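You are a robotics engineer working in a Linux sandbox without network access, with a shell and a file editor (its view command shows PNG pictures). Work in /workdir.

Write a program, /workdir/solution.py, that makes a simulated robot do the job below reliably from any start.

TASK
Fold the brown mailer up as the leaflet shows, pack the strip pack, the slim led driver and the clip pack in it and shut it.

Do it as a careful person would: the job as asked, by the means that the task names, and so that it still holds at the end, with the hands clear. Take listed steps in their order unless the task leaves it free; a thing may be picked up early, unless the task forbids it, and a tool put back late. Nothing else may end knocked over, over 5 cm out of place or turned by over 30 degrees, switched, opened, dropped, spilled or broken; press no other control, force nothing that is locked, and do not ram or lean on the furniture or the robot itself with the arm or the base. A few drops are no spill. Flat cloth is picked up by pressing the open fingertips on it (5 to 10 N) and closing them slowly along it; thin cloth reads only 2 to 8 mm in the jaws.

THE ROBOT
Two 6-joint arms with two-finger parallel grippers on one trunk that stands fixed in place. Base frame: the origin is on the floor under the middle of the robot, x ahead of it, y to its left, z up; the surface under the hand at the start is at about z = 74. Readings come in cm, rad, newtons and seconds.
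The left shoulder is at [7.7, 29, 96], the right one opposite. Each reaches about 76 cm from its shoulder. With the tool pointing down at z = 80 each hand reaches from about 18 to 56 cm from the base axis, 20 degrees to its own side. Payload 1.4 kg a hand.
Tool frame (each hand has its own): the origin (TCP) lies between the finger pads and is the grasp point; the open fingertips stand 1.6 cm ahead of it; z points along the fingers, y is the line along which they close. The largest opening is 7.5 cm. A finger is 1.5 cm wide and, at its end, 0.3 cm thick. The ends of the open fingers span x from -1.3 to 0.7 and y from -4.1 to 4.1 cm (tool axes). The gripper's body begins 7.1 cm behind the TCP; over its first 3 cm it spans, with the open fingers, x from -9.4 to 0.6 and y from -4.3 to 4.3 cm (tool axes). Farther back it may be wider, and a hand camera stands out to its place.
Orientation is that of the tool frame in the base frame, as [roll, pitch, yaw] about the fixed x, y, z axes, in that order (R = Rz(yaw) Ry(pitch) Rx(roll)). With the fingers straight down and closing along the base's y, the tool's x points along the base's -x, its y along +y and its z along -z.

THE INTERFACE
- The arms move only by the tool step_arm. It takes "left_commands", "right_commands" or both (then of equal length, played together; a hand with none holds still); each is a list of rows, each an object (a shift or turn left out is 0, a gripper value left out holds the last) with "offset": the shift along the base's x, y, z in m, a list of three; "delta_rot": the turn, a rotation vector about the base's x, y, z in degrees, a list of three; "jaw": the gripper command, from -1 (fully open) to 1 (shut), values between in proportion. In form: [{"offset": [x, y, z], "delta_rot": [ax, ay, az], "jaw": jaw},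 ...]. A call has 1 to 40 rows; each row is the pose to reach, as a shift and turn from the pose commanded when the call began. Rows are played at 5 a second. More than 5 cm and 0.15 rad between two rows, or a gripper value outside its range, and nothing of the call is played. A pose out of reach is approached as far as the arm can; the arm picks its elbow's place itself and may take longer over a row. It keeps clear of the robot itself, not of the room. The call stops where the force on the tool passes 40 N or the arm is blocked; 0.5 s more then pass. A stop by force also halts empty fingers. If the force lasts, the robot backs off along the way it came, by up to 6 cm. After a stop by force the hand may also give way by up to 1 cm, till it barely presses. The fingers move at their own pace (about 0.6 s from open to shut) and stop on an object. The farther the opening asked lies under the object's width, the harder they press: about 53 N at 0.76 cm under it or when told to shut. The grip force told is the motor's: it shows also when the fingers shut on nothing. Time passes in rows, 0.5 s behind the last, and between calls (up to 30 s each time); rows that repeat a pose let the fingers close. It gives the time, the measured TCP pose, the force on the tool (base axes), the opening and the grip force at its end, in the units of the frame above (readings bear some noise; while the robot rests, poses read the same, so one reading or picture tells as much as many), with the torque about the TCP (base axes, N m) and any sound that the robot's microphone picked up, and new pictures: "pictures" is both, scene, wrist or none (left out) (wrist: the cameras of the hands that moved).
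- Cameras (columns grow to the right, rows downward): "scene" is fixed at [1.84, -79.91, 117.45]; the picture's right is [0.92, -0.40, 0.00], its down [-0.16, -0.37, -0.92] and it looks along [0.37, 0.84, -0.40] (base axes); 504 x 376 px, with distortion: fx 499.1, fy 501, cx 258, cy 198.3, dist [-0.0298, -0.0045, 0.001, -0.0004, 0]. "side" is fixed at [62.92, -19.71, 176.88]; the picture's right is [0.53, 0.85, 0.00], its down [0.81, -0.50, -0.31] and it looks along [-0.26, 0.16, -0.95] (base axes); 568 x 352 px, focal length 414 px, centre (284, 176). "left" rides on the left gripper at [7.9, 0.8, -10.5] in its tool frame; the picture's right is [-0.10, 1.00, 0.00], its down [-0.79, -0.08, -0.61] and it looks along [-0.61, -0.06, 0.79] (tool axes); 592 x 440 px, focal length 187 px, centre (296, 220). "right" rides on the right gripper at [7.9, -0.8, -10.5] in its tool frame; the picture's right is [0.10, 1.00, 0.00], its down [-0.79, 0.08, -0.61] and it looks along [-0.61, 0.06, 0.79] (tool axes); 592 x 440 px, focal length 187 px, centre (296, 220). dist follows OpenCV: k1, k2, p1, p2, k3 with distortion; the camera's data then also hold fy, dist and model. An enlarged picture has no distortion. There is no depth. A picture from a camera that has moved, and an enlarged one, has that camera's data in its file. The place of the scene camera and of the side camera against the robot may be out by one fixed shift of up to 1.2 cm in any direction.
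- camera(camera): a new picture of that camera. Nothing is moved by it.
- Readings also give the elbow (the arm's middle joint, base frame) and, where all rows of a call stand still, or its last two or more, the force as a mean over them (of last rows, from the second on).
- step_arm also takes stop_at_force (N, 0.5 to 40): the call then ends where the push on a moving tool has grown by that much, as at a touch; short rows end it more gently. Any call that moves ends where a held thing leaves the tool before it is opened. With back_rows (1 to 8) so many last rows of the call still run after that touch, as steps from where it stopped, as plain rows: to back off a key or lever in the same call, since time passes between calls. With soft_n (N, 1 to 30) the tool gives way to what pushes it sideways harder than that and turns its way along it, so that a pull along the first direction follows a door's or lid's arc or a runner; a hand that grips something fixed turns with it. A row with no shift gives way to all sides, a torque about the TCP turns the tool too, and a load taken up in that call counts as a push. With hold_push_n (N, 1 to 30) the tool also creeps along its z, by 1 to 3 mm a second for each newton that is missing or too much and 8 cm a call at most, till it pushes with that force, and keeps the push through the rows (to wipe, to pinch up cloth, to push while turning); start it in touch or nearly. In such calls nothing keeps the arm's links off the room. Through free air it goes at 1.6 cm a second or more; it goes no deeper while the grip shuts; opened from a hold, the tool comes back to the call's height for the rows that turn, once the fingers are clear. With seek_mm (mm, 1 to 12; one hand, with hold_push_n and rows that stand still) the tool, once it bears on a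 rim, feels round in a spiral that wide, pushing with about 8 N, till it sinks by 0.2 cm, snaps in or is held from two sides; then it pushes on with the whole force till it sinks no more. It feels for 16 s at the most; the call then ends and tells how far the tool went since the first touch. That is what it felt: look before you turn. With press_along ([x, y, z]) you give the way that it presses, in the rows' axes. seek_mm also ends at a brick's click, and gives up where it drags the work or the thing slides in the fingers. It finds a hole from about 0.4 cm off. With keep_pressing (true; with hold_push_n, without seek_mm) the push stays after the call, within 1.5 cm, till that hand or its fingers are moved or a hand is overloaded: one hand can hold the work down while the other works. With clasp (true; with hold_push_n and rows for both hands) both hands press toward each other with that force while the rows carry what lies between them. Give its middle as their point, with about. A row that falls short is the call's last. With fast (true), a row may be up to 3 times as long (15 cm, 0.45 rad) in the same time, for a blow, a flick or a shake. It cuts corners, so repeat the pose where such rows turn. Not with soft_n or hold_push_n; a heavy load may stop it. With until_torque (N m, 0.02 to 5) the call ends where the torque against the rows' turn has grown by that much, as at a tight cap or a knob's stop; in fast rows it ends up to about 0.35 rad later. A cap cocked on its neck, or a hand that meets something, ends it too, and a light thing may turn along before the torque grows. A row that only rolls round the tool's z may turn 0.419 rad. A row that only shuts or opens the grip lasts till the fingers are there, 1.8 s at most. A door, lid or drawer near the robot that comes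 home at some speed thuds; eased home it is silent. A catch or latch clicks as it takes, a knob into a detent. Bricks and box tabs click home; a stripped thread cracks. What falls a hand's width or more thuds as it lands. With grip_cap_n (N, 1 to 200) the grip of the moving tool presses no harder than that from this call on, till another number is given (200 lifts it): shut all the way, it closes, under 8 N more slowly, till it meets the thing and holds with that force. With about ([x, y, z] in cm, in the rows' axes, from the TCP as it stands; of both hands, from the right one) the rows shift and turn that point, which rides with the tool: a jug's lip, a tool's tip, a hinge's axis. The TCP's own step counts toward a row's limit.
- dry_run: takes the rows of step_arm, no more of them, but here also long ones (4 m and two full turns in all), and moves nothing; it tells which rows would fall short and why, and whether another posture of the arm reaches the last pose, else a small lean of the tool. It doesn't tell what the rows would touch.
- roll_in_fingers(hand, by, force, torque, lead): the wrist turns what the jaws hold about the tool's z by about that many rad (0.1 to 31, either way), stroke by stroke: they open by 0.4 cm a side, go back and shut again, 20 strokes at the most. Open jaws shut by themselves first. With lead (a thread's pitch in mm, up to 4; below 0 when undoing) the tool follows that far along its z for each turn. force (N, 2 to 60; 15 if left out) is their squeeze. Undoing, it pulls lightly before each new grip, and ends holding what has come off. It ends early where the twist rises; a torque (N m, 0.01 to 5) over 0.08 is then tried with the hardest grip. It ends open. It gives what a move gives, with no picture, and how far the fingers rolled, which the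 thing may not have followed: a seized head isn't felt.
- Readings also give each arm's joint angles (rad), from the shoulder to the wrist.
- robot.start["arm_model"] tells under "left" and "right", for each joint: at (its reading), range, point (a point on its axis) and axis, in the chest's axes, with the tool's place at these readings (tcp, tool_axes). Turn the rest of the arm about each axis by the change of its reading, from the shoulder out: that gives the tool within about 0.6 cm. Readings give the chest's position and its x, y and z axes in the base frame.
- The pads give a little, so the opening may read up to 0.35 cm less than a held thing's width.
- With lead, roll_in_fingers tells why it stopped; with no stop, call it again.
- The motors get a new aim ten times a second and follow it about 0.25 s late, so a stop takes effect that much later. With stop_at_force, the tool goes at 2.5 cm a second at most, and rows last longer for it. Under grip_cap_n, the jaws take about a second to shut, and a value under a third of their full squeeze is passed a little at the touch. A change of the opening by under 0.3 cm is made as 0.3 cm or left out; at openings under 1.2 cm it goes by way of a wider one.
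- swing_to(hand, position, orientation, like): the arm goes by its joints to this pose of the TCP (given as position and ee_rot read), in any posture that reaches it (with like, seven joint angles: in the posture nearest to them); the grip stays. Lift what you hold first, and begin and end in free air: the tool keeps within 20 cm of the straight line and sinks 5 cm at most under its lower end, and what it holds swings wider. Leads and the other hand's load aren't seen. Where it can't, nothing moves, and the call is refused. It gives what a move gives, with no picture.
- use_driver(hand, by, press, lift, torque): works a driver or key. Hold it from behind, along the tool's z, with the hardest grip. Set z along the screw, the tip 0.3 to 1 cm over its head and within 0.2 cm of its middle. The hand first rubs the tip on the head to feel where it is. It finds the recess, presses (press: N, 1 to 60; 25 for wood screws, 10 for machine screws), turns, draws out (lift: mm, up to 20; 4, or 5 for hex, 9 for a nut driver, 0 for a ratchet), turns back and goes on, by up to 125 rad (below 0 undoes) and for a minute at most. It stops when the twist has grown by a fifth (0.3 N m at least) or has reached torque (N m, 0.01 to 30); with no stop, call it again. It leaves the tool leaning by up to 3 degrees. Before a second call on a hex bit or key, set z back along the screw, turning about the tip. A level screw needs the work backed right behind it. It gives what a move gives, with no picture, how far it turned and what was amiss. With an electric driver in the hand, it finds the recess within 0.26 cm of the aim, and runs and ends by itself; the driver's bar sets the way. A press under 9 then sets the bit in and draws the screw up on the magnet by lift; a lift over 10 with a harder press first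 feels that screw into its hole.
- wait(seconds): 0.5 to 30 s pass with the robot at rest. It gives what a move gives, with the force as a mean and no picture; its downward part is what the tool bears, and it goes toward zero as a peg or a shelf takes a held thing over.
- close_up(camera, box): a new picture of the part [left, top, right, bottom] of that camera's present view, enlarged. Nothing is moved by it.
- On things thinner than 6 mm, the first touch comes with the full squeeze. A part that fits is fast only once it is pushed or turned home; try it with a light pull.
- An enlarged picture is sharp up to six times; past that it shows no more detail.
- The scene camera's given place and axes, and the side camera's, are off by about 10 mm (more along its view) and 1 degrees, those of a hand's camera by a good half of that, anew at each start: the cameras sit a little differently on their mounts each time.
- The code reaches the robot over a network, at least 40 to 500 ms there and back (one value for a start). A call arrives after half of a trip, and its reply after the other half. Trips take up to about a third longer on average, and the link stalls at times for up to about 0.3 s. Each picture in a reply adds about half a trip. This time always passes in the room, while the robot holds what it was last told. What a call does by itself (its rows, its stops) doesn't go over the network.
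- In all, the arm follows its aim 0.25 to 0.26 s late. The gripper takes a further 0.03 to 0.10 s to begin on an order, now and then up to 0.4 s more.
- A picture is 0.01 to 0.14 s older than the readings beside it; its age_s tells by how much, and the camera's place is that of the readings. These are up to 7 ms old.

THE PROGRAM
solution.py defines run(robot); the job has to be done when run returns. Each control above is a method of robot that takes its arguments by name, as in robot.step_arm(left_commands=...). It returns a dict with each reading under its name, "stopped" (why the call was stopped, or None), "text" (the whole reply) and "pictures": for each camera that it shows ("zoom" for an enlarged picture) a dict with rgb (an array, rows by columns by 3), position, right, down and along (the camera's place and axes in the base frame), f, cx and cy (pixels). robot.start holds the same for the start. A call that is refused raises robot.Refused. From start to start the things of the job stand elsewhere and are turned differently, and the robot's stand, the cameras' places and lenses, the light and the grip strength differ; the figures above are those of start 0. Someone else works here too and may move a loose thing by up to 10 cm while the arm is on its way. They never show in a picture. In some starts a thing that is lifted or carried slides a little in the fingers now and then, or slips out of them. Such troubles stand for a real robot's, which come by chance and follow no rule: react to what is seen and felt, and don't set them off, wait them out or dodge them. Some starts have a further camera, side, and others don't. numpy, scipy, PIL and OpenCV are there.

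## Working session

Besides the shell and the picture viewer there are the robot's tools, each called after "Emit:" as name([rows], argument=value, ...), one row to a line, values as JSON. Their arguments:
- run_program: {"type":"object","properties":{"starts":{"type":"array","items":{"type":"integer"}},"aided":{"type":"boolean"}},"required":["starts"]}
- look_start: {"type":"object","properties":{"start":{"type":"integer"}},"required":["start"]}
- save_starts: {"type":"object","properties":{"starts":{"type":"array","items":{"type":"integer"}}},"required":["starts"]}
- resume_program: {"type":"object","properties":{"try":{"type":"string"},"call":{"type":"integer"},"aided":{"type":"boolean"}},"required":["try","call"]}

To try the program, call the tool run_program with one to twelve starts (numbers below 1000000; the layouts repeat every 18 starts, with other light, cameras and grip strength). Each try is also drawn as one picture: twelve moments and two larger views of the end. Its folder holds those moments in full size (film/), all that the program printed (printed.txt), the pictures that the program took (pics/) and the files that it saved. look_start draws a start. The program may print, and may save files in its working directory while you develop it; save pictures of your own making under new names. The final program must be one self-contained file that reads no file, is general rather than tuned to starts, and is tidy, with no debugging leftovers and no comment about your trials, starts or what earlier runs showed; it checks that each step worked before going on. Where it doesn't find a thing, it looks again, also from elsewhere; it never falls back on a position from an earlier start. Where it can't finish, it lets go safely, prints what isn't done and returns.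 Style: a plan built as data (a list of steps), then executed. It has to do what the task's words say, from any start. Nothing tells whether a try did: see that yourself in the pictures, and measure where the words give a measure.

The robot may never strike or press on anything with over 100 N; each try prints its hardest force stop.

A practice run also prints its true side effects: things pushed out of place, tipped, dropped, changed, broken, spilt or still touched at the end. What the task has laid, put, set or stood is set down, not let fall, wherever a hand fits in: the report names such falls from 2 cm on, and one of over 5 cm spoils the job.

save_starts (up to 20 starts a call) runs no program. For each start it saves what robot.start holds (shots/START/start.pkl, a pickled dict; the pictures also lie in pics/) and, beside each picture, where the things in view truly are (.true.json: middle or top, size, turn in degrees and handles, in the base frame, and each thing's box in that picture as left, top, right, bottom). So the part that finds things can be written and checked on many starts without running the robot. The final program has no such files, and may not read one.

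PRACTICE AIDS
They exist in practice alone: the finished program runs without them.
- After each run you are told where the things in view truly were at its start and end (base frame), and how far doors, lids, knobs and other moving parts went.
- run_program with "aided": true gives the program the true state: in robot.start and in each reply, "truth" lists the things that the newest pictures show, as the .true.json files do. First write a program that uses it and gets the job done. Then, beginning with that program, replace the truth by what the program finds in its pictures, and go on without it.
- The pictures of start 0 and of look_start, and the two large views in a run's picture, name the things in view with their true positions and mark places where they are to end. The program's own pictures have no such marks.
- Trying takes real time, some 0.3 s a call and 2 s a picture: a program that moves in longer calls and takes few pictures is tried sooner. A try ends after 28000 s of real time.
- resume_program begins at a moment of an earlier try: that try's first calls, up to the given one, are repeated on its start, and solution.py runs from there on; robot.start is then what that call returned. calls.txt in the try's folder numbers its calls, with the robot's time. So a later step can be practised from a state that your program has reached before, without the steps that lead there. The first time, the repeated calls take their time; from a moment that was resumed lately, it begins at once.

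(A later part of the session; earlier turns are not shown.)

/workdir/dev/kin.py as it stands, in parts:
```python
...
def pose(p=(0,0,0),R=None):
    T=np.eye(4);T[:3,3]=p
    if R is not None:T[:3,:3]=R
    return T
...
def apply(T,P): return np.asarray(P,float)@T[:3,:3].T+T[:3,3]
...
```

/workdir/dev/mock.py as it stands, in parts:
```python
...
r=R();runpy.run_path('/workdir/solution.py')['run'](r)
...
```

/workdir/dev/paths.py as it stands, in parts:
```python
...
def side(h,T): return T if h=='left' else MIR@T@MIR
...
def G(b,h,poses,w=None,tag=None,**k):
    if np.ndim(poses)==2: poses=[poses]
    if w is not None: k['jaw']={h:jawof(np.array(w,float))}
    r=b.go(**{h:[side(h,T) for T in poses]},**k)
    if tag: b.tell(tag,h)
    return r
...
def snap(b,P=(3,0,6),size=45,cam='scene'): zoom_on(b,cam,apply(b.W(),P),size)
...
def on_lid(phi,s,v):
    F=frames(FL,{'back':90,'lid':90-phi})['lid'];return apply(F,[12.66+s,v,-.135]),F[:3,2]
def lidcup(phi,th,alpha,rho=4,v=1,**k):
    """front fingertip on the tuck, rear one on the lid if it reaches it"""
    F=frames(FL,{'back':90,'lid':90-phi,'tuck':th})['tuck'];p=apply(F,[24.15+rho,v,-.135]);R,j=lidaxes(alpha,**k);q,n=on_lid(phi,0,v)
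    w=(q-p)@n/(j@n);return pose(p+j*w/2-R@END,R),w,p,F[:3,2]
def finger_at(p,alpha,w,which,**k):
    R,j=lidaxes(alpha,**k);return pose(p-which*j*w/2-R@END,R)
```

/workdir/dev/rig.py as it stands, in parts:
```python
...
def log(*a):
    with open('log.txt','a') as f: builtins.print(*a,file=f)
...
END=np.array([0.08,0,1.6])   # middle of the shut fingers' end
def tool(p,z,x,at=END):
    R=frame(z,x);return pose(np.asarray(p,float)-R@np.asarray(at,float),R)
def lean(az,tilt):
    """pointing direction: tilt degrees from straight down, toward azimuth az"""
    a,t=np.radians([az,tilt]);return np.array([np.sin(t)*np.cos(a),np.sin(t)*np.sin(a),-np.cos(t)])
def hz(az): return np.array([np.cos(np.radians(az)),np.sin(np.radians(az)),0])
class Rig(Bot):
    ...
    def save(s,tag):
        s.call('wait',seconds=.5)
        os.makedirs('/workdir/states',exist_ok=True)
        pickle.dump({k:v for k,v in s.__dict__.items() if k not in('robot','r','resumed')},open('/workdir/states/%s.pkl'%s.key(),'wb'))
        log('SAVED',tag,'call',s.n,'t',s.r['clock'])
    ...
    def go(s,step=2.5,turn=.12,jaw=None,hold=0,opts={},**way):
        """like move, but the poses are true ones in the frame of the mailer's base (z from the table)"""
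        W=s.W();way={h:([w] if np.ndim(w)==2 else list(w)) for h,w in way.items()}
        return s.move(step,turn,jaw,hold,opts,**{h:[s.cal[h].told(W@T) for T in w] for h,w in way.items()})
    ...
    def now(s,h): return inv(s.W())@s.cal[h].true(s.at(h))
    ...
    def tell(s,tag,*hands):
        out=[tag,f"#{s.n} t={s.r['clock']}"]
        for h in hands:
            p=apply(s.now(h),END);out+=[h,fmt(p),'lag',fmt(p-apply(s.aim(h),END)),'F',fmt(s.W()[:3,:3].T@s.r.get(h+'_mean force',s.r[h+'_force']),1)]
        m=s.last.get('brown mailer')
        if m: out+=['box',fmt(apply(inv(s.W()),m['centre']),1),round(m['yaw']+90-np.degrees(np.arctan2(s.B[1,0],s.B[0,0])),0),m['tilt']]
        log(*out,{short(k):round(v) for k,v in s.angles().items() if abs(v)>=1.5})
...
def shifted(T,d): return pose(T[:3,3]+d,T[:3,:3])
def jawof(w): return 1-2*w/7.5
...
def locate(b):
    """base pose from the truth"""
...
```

Emit:
resume_program(try="065_start2", call=186, aided=true)

```text
start 2: the program ran to its end; ended at 449 s after 23 calls; force stops 0; side effects: mailer flap is still touched; picture: runs/066_start2/film.png
truly, at the start (base frame, cm): brown mailer middle [36.3, 6.1, 74.1], turned -97.0 degrees; strip pack middle [26.1, -25.4, 74.8], turned -113.0 degrees; brown mailer inside top [36.7, 6.0, 74.3], turned -97.0 degrees; slim led driver middle [41.6, 39.9, 74.9], turned -89.0 degrees; clip pack middle [58.9, 34.8, 74.8], turned 174.0 degrees; brown mailer right front ear middle [25.9, -4.9, 74.1], turned to -0.0 degrees (shut 90.0, open 0.0); blue plug middle [26.3, 65.8, 74.7], turned -90.0 degrees; brown mailer right outer wall middle [34.8, -7.0, 74.1], turned to -0.0 degrees (shut 90.0, open 0.0); brown mailer right wall top middle [34.4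, -10.7, 74.1], turned to 0.0 degrees (shut 90.0, open 0.0); brown mailer right inner wall middle [33.9, -14.3, 74.1], turned to 0.0 degrees (shut 90.0, open 0.0); brown mailer front wall middle [27.2, 7.1, 74.1], turned to 0.0 degrees (shut 90.0, open 0.0); blue test lead middle [40.7, 65.7, 74.3]; brown mailer right back ear middle [44.0, -7.0, 74.1], turned to 0.0 degrees (shut 90.0, open 0.0); brown mailer back wall middle [45.5, 5.0, 74.1], turned to -0.0 degrees (shut 90.0, open 0.0); brown mailer left front ear middle [28.7, 19.2, 74.1], turned to -0.0 degrees (shut 90.0, open 0.0); brown mailer right lid wing middle [53.3, -7.2, 74.1], turned to 0.0 degrees (shut 90.0, open 0.0)
truly, at the end (base frame, cm): brown mailer middle [41.4, -0.5, 74.1], turned -91.0 degrees; strip pack middle [25.9, -26.6, 74.8], turned -119.0 degrees; brown mailer inside top [41.8, -0.5, 74.3], turned -91.0 degrees; slim led driver middle [41.6, 39.9, 74.9], turned -89.0 degrees; clip pack middle [58.9, 34.8, 74.8], turned 174.0 degrees; brown mailer tuck flap middle [34.9, -0.4, 87.0], turned to 47.1 degrees (shut 90.0, open 0.0); brown mailer lid middle [42.5, -0.5, 84.2], turned to 53.1 degrees (shut 90.0, open 0.0); brown mailer left lid wing middle [41.2, 7.6, 82.3], turned to 103.1 degrees (shut 90.0, open 0.0); brown mailer front wall middle [35.6, -0.4, 77.5], turned to 90.8 degrees (shut 90.0, open 0.0); brown mailer left wall top middle [41.6, 9.0, 80.8], turned to 92.9 degrees (shut 90.0, open 0.0); brown mailer left front ear middle [38.4, 9.1, 77.3], turned to 89.5 degrees (shut 90.0, open 0.0); brown mailer left inner wall middle [41.6, 8.6, 77.5], turned to 86.4 degrees (shut 90.0, open 0.0); brown mailer right lid wing middle [40.9, -9.0, 82.2], turned to 95.2 degrees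 (shut 90.0, open 0.0); brown mailer left outer wall middle [41.6, 9.3, 77.5], turned to 89.6 degrees (shut 90.0, open 0.0); brown mailer right wall top middle [41.2, -10.0, 80.9], turned to 87.7 degrees (shut 90.0, open 0.0); brown mailer back wall middle [47.3, -0.6, 77.5], turned to 91.1 degrees (shut 90.0, open 0.0)
truly, parts that move: brown mailer right front ear turns from 90 (shut) to 0 (open) degrees: -0 at the start, -0 to 89.5 on the way, 89.5 at the end; brown mailer right outer wall turns from 90 (shut) to 0 (open) degrees: -0 at the start, -0 to 89.6 on the way, 89.6 at the end; brown mailer right wall top turns from 90 (shut) to 0 (open) degrees: 0 at the start, 0 to 87.7 on the way, 87.7 at the end; brown mailer right inner wall turns from 90 (shut) to 0 (open) degrees: 0 at the start, 0 to 91.7 on the way, 91.7 at the end; brown mailer front wall turns from 90 (shut) to 0 (open) degrees: 0 at the start, 0 to 90.8 on the way, 90.8 at the end; brown mailer right back ear turns from 90 (shut) to 0 (open) degrees: 0 at the start, 0 to 0 on the way, 0 at the end; brown mailer back wall turns from 90 (shut) to 0 (open) degrees: -0 at the start, -0 to 91.1 on the way, 91.1 at the end; brown mailer left front ear turns from 90 (shut) to 0 (open) degrees: -0 at the start, -0 to 89.5 on the way, 89.5 at the end
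```

```bash
cd /workdir && ./L 300 | sed "s/'[LR]\(top\|inner\|outer\|fe\|be\)': [0-9]*,* *//g"; ./P zoom 2 1
```

```text
/workdir/runs/066_start2/
state off by [0.0, 0.01, 0.0, -0.01, -0.02, 0.01, 0.02]
resumed /workdir/states/412.6_45.26_17.04_91.43_41.16_-10.06_103.05.pkl
box at [40.8, -0.91] -2.9
over #187 t=419.8 left [5.6, 2.23, 21.67] lag [-0.13, 0.23, 0.13] F [-5.5, 1.5, -1.7] box [-0.0, 0.0, 0.1] -0.0 0 {'tuck': 59, 'Lwing': 104, 'Rwing': 95, 'back': 90, 'front': 90}
(88, 58, 0, 2) #188 t=421.3 left [4.92, 2.21, 20.53] lag [0.09, 0.21, 0.03] F [5.1, -1.3, 1.3] box [-0.0, 0.0, 0.1] -0.0 0 {'tuck': 60, 'lid': 4, 'Lwing': 104, 'Rwing': 95, 'back': 90, 'front': 90}
    5.46 0.0
(75, 64, 0, 1.6) #189 t=423.4 left [2.09, 2.04, 19.01] lag [0.37, 0.04, 0.12] F [4.8, -1.7, 1.7] box [-0.6, -0.0, 0.2] -0.0 0 {'tuck': 73, 'lid': 10, 'Lwing': 103, 'Rwing': 95, 'back': 91, 'front': 90}
    5.46 0.0
(62, 76, 0, 1.2) #190 t=425.6 left [-0.3, 2.03, 16.37] lag [0.25, 0.03, 0.17] F [-1.4, 1.1, -0.1] box [-0.6, -0.0, 0.1] -0.0 0 {'tuck': 85, 'lid': 25, 'Lwing': 103, 'Rwing': 95, 'back': 91, 'front': 90, }
    5.74 0.1
(50, 88, 2, 0.5) #191 t=427.7 left [-2.21, 2.08, 13.56] lag [-0.36, 0.08, 0.12] F [-0.5, 0.2, 3.1] box [-0.6, -0.0, 0.1] -0.0 0 {'tuck': 89, 'lid': 40, 'Lwing': 103, 'Rwing': 95, 'front': 90, 'back': 91, }
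    5.74 1.0
(45, 97, 9, 0) #192 t=429.2 left [-2.71, 2.2, 12.34] lag [-0.44, 0.2, -0.01] F [1.6, -1.3, 2.6] box [-0.1, 0.0, 0.1] -0.0 0 {'tuck': 92, 'lid': 46, 'Lwing': 103, 'front': 90, 'Rwing': 95, 'back': 91, }
    5.08 0.7
(40, 107, 17, 0) #193 t=430.6 left [-2.37, 2.15, 11.36] lag [-0.06, 0.15, 0.02] F [3.0, -1.5, 1.5] box [0.9, -0.0, 0.1] -2.0 0 {'tuck': 92, 'lid': 54, 'Lwing': 103, 'front': 90, 'Rwing': 95, 'back': 91, }
    4.68 1.1
(35, 114, 23, 0) #194 t=431.9 left [-2.38, 2.14, 10.46] lag [-0.05, 0.14, -0.01] F [-0.9, -0.2, 1.0] box [1.5, -0.1, 0.1] -2.0 0 {'tuck': 90, 'lid': 61, 'Lwing': 103, 'front': 90, 'Rwing': 95, 'back': 91, }
    4.4 1.0
SAVED cupped call 195 t 433.1
(30, 114, 27, 0) #196 t=434.5 left [-2.53, 2.08, 9.78] lag [0.03, 0.08, 0.07] F [2.3, -1.8, 0.9] box [2.0, -0.1, 0.1] -2.0 0 {'tuck': 82, 'lid': 65, 'front': 90, 'Lwing': 103, 'Rwing': 95, 'back': 91, }
    4.71 0.5
(24, 114, 32, 0) #197 t=435.8 left [-2.72, 2.12, 8.92] lag [0.04, 0.12, 0.13] F [0.4, 0.2, 2.6] box [2.1, -0.2, 0.1] -2.0 0 {'tuck': 81, 'lid': 70, 'front': 90, 'Lwing': 103, 'Rwing': 95, 'back': 91, }
    4.68 0.0
opened #200 t=438.4 left [-3.9, 2.02, 10.31] lag [0.69, 0.02, 0.24] F [-2.1, 1.4, 1.3] box [1.9, -0.1, 0.1] -2.0 0 {'tuck': 59, 'lid': 66, 'front': 90, 'Lwing': 103, 'Rwing': 95, 'back': 91}
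SAVED entered call 201 t 439.6
phi 16 #202 t=441.0 left [-4.29, 1.93, 9.47] lag [0.67, -0.07, 0.38] F [1.0, 0.2, 3.1] box [1.9, -0.1, 0.1] -2.0 0 {'tuck': 59, 'lid': 72, 'front': 90, 'Lwing': 103, 'Rwing': 95, 'back': 91}
phi 8 #203 t=442.3 left [-4.57, 1.95, 8.38] lag [0.63, -0.05, 0.31] F [0.3, 0.0, 2.1] box [1.9, -0.1, 0.1] -2.0 0 {'tuck': 59, 'front': 90, 'lid': 80, 'Lwing': 103, 'Rwing': 95, }
phi 0 #204 t=443.7 left [-4.7, 1.98, 7.43] lag [0.59, -0.02, 0.4] F [-0.1, 0.6, 5.6] box [1.9, -0.1, 0.1] -2.0 0 {'tuck': 52, 'front': 90, 'lid': 86, 'Lwing': 103, 'Rwing': 95, 'back': 91}
phi -4 #205 t=444.8 left [-4.71, 1.97, 7.17] lag [0.58, -0.03, 0.66] F [-1.8, 1.9, 11.2] box [1.9, -0.1, 0.1] -2.0 0 {'tuck': 45, 'front': 91, 'lid': 87, 'Lwing': 103, 'Rwing': 95, 'back': 91}
up #206 t=447.1 left [-5.21, 2.34, 12.82] lag [0.08, 0.34, -0.21] F [0.3, 1.0, -1.3] box [0.6, 0.4, 0.1] 2.0 0 {'tuck': 47, 'lid': 53, 'Lwing': 103, 'front': 91, 'Rwing': 95, 'back': 91}
SAVED shut call 209 t 449.0
['248_zoom.png', '257_zoom.png']
```

```bash
cd /workdir
cat >> dev/paths.py <<'E'
def backstop(d=0,back=0): return tool([6.04+d,1.5,4.],lean(-90,62),hz(180),[.65,0,1.6])@pose([0,0,-back])
def servo(b,targets,bias,tag,n=1,gain=1,**k):
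    """targets: hand -> pose (true frame); bias: hand -> shift of the aim, updated"""
    for i in range(n):
        for h,T in targets.items(): bias[h]=bias[h]+gain*(apply(T,END)-apply(b.now(h),END))
        b.go(**{h:shifted(T,bias[h]) for h,T in targets.items()},step=.6,hold=1,**k)
    log(tag,*[(h,fmt(apply(b.now(h),END)-apply(T,END)),fmt(bias[h])) for h,T in targets.items()]);b.tell('  ',*targets)
E
cat > solution.py <<'E'
import sys;sys.path.insert(0,'/workdir/dev')
from paths import *
@guarded
def run(b):
    h='right';o='left';V=-3;say=lambda:log('   ',b.r[h+'_width'],b.r[h+'_grasp_force'])
    locate(b)
    def C(phi,th,al,extra=0):
        be=np.interp(phi,[50,90],[22,45]);T,w,p,n=lidcup(phi,th,al,v=V,beta=be);w+=extra;return finger_at(p,al,w,-1,beta=be),w
    G(b,o,[shifted(backstop(1.5,9),[0,0,2]),backstop(1.5),backstop(.1)],0,'backstop',step=2.5)
    S,w=C(90,40,0,2)
    G(b,h,[shifted(S,[-3,8,1]),shifted(S,[-1,3,1]),S],w,'over',step=3)
    P,w=zip(*[C(*a) for a in[(88,58,0,2),(75,64,0,1.6),(62,76,0,1.2),(50,88,2,.5)]]);G(b,h,P,w,'half',step=.8,hold=1)
    b.save('half')
    bias={h:np.zeros(3),o:np.zeros(3)}
    for a,push in[((45,99,9,0),.5),((40,108,17,0),.3),((36,115,23,0),.2)]:
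        T,w=C(*a);T=side(h,T);bias[h][0]+=push;bias[o][0]-=push;tg={h:T,o:backstop()}
        b.go(**{k:shifted(tg[k],bias[k]) for k in tg},jaw={h:jawof(w)},step=.6,hold=1);b.tell(str(a),h,o);say()
        servo(b,tg,bias,'servo')
    servo(b,tg,bias,'servo');b.save('cupped')
    for a in[(30,115,27,0),(24,114,32,0)]:
        T,w=C(*a);b.go(**{h:shifted(side(h,T),bias[h])},jaw={h:jawof(w)},step=.6,hold=1);b.tell(str(a),h,o);say()
    snap(b,(-4,0,7),30)
    s=11.49-4
    b.go(**{h:[side(h,finger_at(on_lid(24,s,V)[0],al,w,1)) for al,w in((20,5.4),(0,7.4))],o:[backstop(0),backstop(.3)]},jaw={h:jawof(np.array([5.4,7.4]))},step=.6,hold=1);b.tell('opened',h,o);b.save('entered')
    for phi in(16,8,0,-4): G(b,h,finger_at(on_lid(phi,s,V)[0],0,7.4,1),7.4,'phi %d'%phi,step=.6,hold=1)
    G(b,h,finger_at(on_lid(0,s,V)[0]+[0,0,6],0,7.4,1),7.4,'up',step=1,hold=1);snap(b,(-4,0,7),30);b.save('shut')
E
python3 dev/mock.py 412.6
```

```text
mock time 33 []
```

```bash
cd /workdir && cat solution.py
```

```text
import sys;sys.path.insert(0,'/workdir/dev')
from paths import *
@guarded
def run(b):
    h='right';o='left';V=-3;say=lambda:log('   ',b.r[h+'_width'],b.r[h+'_grasp_force'])
    locate(b)
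    def C(phi,th,al,extra=0):
        be=np.interp(phi,[50,90],[22,45]);T,w,p,n=lidcup(phi,th,al,v=V,beta=be);w+=extra;return finger_at(p,al,w,-1,beta=be),w
    G(b,o,[shifted(backstop(1.5,9),[0,0,2]),backstop(1.5),backstop(.1)],0,'backstop',step=2.5)
    S,w=C(90,40,0,2)
    G(b,h,[shifted(S,[-3,8,1]),shifted(S,[-1,3,1]),S],w,'over',step=3)
    P,w=zip(*[C(*a) for a in[(88,58,0,2),(75,64,0,1.6),(62,76,0,1.2),(50,88,2,.5)]]);G(b,h,P,w,'half',step=.8,hold=1)
    b.save('half')
    bias={h:np.zeros(3),o:np.zeros(3)}
    for a,push in[((45,99,9,0),.5),((40,108,17,0),.3),((36,115,23,0),.2)]:
        T,w=C(*a);T=side(h,T);bias[h][0]+=push;bias[o][0]-=push;tg={h:T,o:backstop()}
        b.go(**{k:shifted(tg[k],bias[k]) for k in tg},jaw={h:jawof(w)},step=.6,hold=1);b.tell(str(a),h,o);say()
        servo(b,tg,bias,'servo')
    servo(b,tg,bias,'servo');b.save('cupped')
    for a in[(30,115,27,0),(24,114,32,0)]:
        T,w=C(*a);b.go(**{h:shifted(side(h,T),bias[h])},jaw={h:jawof(w)},step=.6,hold=1);b.tell(str(a),h,o);say()
    snap(b,(-4,0,7),30)
    s=11.49-4
    b.go(**{h:[side(h,finger_at(on_lid(24,s,V)[0],al,w,1)) for al,w in((20,5.4),(0,7.4))],o:[backstop(0),backstop(.3)]},jaw={h:jawof(np.array([5.4,7.4]))},step=.6,hold=1);b.tell('opened',h,o);b.save('entered')
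    for phi in(16,8,0,-4): G(b,h,finger_at(on_lid(phi,s,V)[0],0,7.4,1),7.4,'phi %d'%phi,step=.6,hold=1)
    G(b,h,finger_at(on_lid(0,s,V)[0]+[0,0,6],0,7.4,1),7.4,'up',step=1,hold=1);snap(b,(-4,0,7),30);b.save('shut')
```

Emit:
resume_program(try="065_start2", call=186, aided=true)

```text
start 2: the program ran to its end; ended at 454 s after 26 calls; force stops 0; side effects: mailer flap is still touched; picture: runs/067_start2/film.png
truly, at the start (base frame, cm): brown mailer middle [36.3, 6.1, 74.1], turned -97.0 degrees; strip pack middle [26.1, -25.4, 74.8], turned -113.0 degrees; brown mailer inside top [36.7, 6.0, 74.3], turned -97.0 degrees; slim led driver middle [41.6, 39.9, 74.9], turned -89.0 degrees; clip pack middle [58.9, 34.8, 74.8], turned 174.0 degrees; brown mailer right front ear middle [25.9, -4.9, 74.1], turned to -0.0 degrees (shut 90.0, open 0.0); blue plug middle [26.3, 65.8, 74.7], turned -90.0 degrees; brown mailer right outer wall middle [34.8, -7.0, 74.1], turned to -0.0 degrees (shut 90.0, open 0.0); brown mailer right wall top middle [34.4, -10.7, 74.1], turned to 0.0 degrees (shut 90.0, open 0.0); brown mailer right inner wall middle [33.9, -14.3, 74.1], turned to 0.0 degrees (shut 90.0, open 0.0); brown mailer front wall middle [27.2, 7.1, 74.1], turned to 0.0 degrees (shut 90.0, open 0.0); blue test lead middle [40.7, 65.7, 74.3]; brown mailer right back ear middle [44.0, -7.0, 74.1], turned to 0.0 degrees (shut 90.0, open 0.0); brown mailer back wall middle [45.5, 5.0, 74.1], turned to -0.0 degrees (shut 90.0, open 0.0); brown mailer left front ear middle [28.7, 19.2, 74.1], turned to -0.0 degrees (shut 90.0, open 0.0); brown mailer right lid wing middle [53.3, -7.2, 74.1], turned to 0.0 degrees (shut 90.0, open 0.0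)
truly, at the end (base frame, cm): brown mailer middle [40.0, -0.5, 74.1], turned -90.0 degrees; strip pack middle [25.9, -26.6, 74.8], turned -119.0 degrees; brown mailer inside top [40.4, -0.5, 74.3], turned -90.0 degrees; slim led driver middle [41.6, 39.9, 74.9], turned -89.0 degrees; clip pack middle [58.9, 34.8, 74.8], turned 174.0 degrees; brown mailer tuck flap middle [34.2, -0.5, 87.3], turned to 58.0 degrees (shut 90.0, open 0.0); brown mailer back wall middle [45.9, -0.6, 77.5], turned to 91.1 degrees (shut 90.0, open 0.0); brown mailer lid middle [41.4, -0.5, 84.6], turned to 48.7 degrees (shut 90.0, open 0.0); brown mailer left lid wing middle [39.9, 7.6, 82.7], turned to 103.1 degrees (shut 90.0, open 0.0); brown mailer left inner wall middle [40.1, 8.6, 77.5], turned to 86.5 degrees (shut 90.0, open 0.0); brown mailer left wall top middle [40.1, 9.0, 80.8], turned to 92.9 degrees (shut 90.0, open 0.0); brown mailer left outer wall middle [40.1, 9.3, 77.5], turned to 89.6 degrees (shut 90.0, open 0.0); brown mailer front wall middle [34.2, -0.5, 77.5], turned to 90.8 degrees (shut 90.0, open 0.0); brown mailer right lid wing middle [39.8, -9.0, 82.7], turned to 95.2 degrees (shut 90.0, open 0.0); brown mailer right inner wall middle [40.0, -9.7, 77.6], turned to 91.7 degrees (shut 90.0, open 0.0); brown mailer right wall top middle [40.0, -10.1, 80.9], turned to 87.7 degrees (shut 90.0, open 0.0)
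truly, parts that move: brown mailer right front ear turns from 90 (shut) to 0 (open) degrees: -0 at the start, -0 to 89.5 on the way, 89.5 at the end; brown mailer right outer wall turns from 90 (shut) to 0 (open) degrees: -0 at the start, -0 to -0 on the way, -0 at the end; brown mailer right wall top turns from 90 (shut) to 0 (open) degrees: 0 at the start, 0 to 87.7 on the way, 87.7 at the end; brown mailer right inner wall turns from 90 (shut) to 0 (open) degrees: 0 at the start, 0 to 91.7 on the way, 91.7 at the end; brown mailer front wall turns from 90 (shut) to 0 (open) degrees: 0 at the start, 0 to 90.9 on the way, 90.8 at the end; brown mailer right back ear turns from 90 (shut) to 0 (open) degrees: 0 at the start, 0 to 0 on the way, 0 at the end; brown mailer back wall turns from 90 (shut) to 0 (open) degrees: -0 at the start, -0 to 91.1 on the way, 91.1 at the end; brown mailer left front ear turns from 90 (shut) to 0 (open) degrees: -0 at the start, -0 to -0 on the way, -0 at the end
```

```bash
cd /workdir && ./L 260 | sed "s/'[LR]\(top\|inner\|outer\|fe\|be\)': [0-9]*,* *//g"
```

```text
/workdir/runs/067_start2/
state off by [0.0, 0.01, 0.0, -0.01, -0.02, 0.01, 0.02]
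resumed /workdir/states/412.6_45.26_17.04_91.43_41.16_-10.06_103.05.pkl
box at [40.8, -0.91] -2.9
backstop #187 t=417.4 left [6.61, 1.78, 3.91] lag [-0.1, 0.28, -0.09] F [5.1, -0.6, -2.5] box [-0.1, 0.0, 0.1] -0.0 0 {'back': 90, 'Lwing': 104, 'tuck': 59, 'front': 90, 'Rwing': 95}
over #188 t=421.7 right [5.61, 2.99, 21.65] lag [-0.12, -0.01, 0.11] F [-5.9, -2.9, -1.9] box [-0.1, 0.0, 0.1] -0.0 0 {'back': 90, 'tuck': 59, 'Lwing': 104, 'front': 90, 'Rwing': 95}
half #189 t=425.8 right [-1.97, 3.18, 13.77] lag [-0.12, 0.18, 0.33] F [1.1, 1.6, 3.8] box [-1.1, 0.3, 0.1] 3.0 0 {'tuck': 98, 'back': 91, 'lid': 33, 'Lwing': 103, 'Rwing': 95, 'front': 90, }
SAVED half call 190 t 427.1
(45, 99, 9, 0) #191 t=428.9 right [-1.9, 3.18, 12.38] lag [-0.22, 0.18, 0.12] F [1.4, 1.9, 3.0] left [6.05, 1.84, 3.92] lag [-0.06, 0.34, -0.08] F [2.6, -0.5, -0.5] box [-0.5, 0.4, 0.1] 2.0 0 {'tuck': 108, 'back': 91, 'lid': 39, 'Lwing': 103, 'Lt
    4.93 1.3
servo ('right', [0.18, 0.19, 0.06], [0.22, -0.18, -0.12]) ('left', [0.15, -0.07, 0.33], [0.06, -0.34, 0.08])
   #192 t=430.3 right [-2.0, 3.19, 12.32] lag [-0.04, 0.37, 0.18] F [1.7, 4.1, 3.4] left [6.76, 1.43, 4.33] lag [0.09, 0.27, 0.25] F [-4.2, 0.9, 2.0] box [-0.5, 0.4, 0.1] 2.0 0 {'tuck': 108, 'back': 91, 'lid': 40, 'Lwing': 103, 'Loute
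(40, 108, 17, 0) #193 t=431.6 right [-2.03, 3.09, 11.3] lag [-0.3, 0.26, 0.1] F [0.2, 2.0, 3.5] left [6.48, 1.43, 4.15] lag [0.11, 0.27, 0.07] F [4.4, 0.1, -1.9] box [-0.1, 0.4, 0.1] 2.0 0 {'back': 91, 'tuck': 111, 'lid': 47, 'Lwing': 103, 'Ltop'
    4.68 2.1
servo ('right', [0.14, 0.13, -0.02], [0.3, -0.26, -0.1]) ('left', [0.0, -0.02, 0.16], [-0.11, -0.27, -0.07])
   #194 t=432.7 right [-2.12, 3.13, 11.29] lag [-0.16, 0.39, 0.08] F [3.0, 2.6, 2.3] left [6.61, 1.48, 4.16] lag [0.11, 0.24, 0.23] F [0.3, 0.6, 0.1] box [-0.1, 0.4, 0.1] 2.0 0 {'back': 91, 'tuck': 111, 'lid': 48, 'Lwing': 103, 'Loute
(36, 115, 23, 0) #195 t=434.1 right [-2.14, 3.04, 10.57] lag [-0.39, 0.3, 0.05] F [-0.1, 1.5, 3.4] left [6.58, 1.41, 4.04] lag [0.27, 0.18, 0.11] F [5.8, -1.1, -0.3] box [0.1, 0.3, 0.1] 2.0 0 {'back': 91, 'tuck': 114, 'lid': 53, 'Lwing': 103, 'fron
    4.43 2.5
servo ('right', [0.08, 0.05, -0.04], [0.39, -0.3, -0.05]) ('left', [0.02, -0.03, 0.05], [-0.27, -0.18, -0.11])
   #196 t=435.2 right [-2.16, 3.05, 10.58] lag [-0.32, 0.36, 0.01] F [1.4, 2.8, 2.8] left [6.63, 1.47, 4.05] lag [0.3, 0.15, 0.15] F [-2.6, -0.2, 0.1] box [0.1, 0.3, 0.1] 2.0 0 {'back': 91, 'tuck': 114, 'lid': 53, 'Lwing': 103, 'front': 90, 'Linner
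servo ('right', [0.08, 0.06, -0.04], [0.32, -0.36, -0.01]) ('left', [0.01, -0.02, 0.05], [-0.3, -0.15, -0.15])
   #197 t=436.3 right [-2.16, 3.06, 10.57] lag [-0.24, 0.41, -0.03] F [0.5, 3.2, 1.6] left [6.62, 1.48, 4.05] lag [0.31, 0.12, 0.2] F [3.0, -1.6, 0.1] box [0.1, 0.3, 0.1] 2.0 0 {'back': 91, 'tuck': 114, 'lid': 53, 'Lwing': 103, 'front': 90, 'Linner
SAVED cupped call 198 t 437.6
(30, 115, 27, 0) #199 t=438.9 right [-2.45, 3.01, 9.83] lag [-0.26, 0.36, 0.14] F [0.2, 2.5, 4.1] left [6.64, 1.48, 4.04] lag [0.32, 0.12, 0.2] F [3.1, -0.4, 0.7] box [0.1, 0.3, 0.1] 2.0 0 {'back': 91, 'tuck': 114, 'lid': 58, 'Lwing': 103, 'front': 90, 'Ltop':
    4.43 2.7
(24, 114, 32, 0) #200 t=440.2 right [-2.65, 2.99, 8.98] lag [-0.2, 0.34, 0.19] F [-1.2, 1.3, 3.0] left [6.62, 1.49, 4.04] lag [0.31, 0.13, 0.19] F [2.5, 0.6, 0.8] box [0.1, 0.3, 0.1] 2.0 0 {'back': 91, 'tuck': 115, 'lid': 63, 'Lwing': 103, 'front': 90, 'Ltop':
    4.5 5.8
opened #203 t=442.9 right [-3.93, 3.26, 10.4] lag [0.66, 0.26, 0.33] F [-1.8, -2.2, 1.6] left [6.93, 1.74, 4.17] lag [0.02, 0.24, 0.17] F [-3.7, -0.3, 0.8] box [-0.1, 0.4, 0.1] 2.0 0 {'back': 91, 'tuck': 70, 'lid': 57, 'Lwing': 103, 'front': 90, 'L
SAVED entered call 204 t 444.1
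phi 16 #205 t=445.4 right [-4.46, 3.25, 9.48] lag [0.5, 0.25, 0.39] F [0.5, 0.0, 4.2] box [-0.1, 0.4, 0.1] 2.0 0 {'back': 91, 'tuck': 68, 'lid': 66, 'Lwing': 103, 'front': 90, 'Rwing': 95, }
phi 8 #206 t=446.8 right [-4.84, 3.24, 8.44] lag [0.36, 0.24, 0.37] F [0.4, -0.8, 3.9] box [-0.1, 0.4, 0.1] 2.0 0 {'back': 91, 'tuck': 68, 'lid': 75, 'front': 90, 'Lwing': 103, 'Rwing': 95, }
phi 0 #207 t=448.1 right [-4.98, 3.14, 7.43] lag [0.31, 0.14, 0.4] F [0.7, 0.1, 5.3] box [-0.1, 0.4, 0.1] 2.0 0 {'back': 91, 'tuck': 65, 'lid': 84, 'front': 90, 'Lwing': 103, 'Rwing': 95, }
phi -4 #208 t=449.2 right [-5.0, 3.15, 7.05] lag [0.28, 0.15, 0.54] F [-2.3, -1.4, 10.4] box [-0.1, 0.4, 0.1] 2.0 0 {'back': 91, 'tuck': 56, 'lid': 86, 'front': 91, 'Lwing': 103, 'Rwing': 95, }
up #209 t=451.6 right [-5.24, 2.93, 12.82] lag [0.05, -0.07, -0.21] F [-0.0, 0.8, -1.4] box [-0.8, 0.4, 0.1] 3.0 0 {'tuck': 58, 'back': 91, 'lid': 49, 'Lwing': 103, 'front': 91, 'Rwing': 95, }
SAVED shut call 212 t 453.5
```

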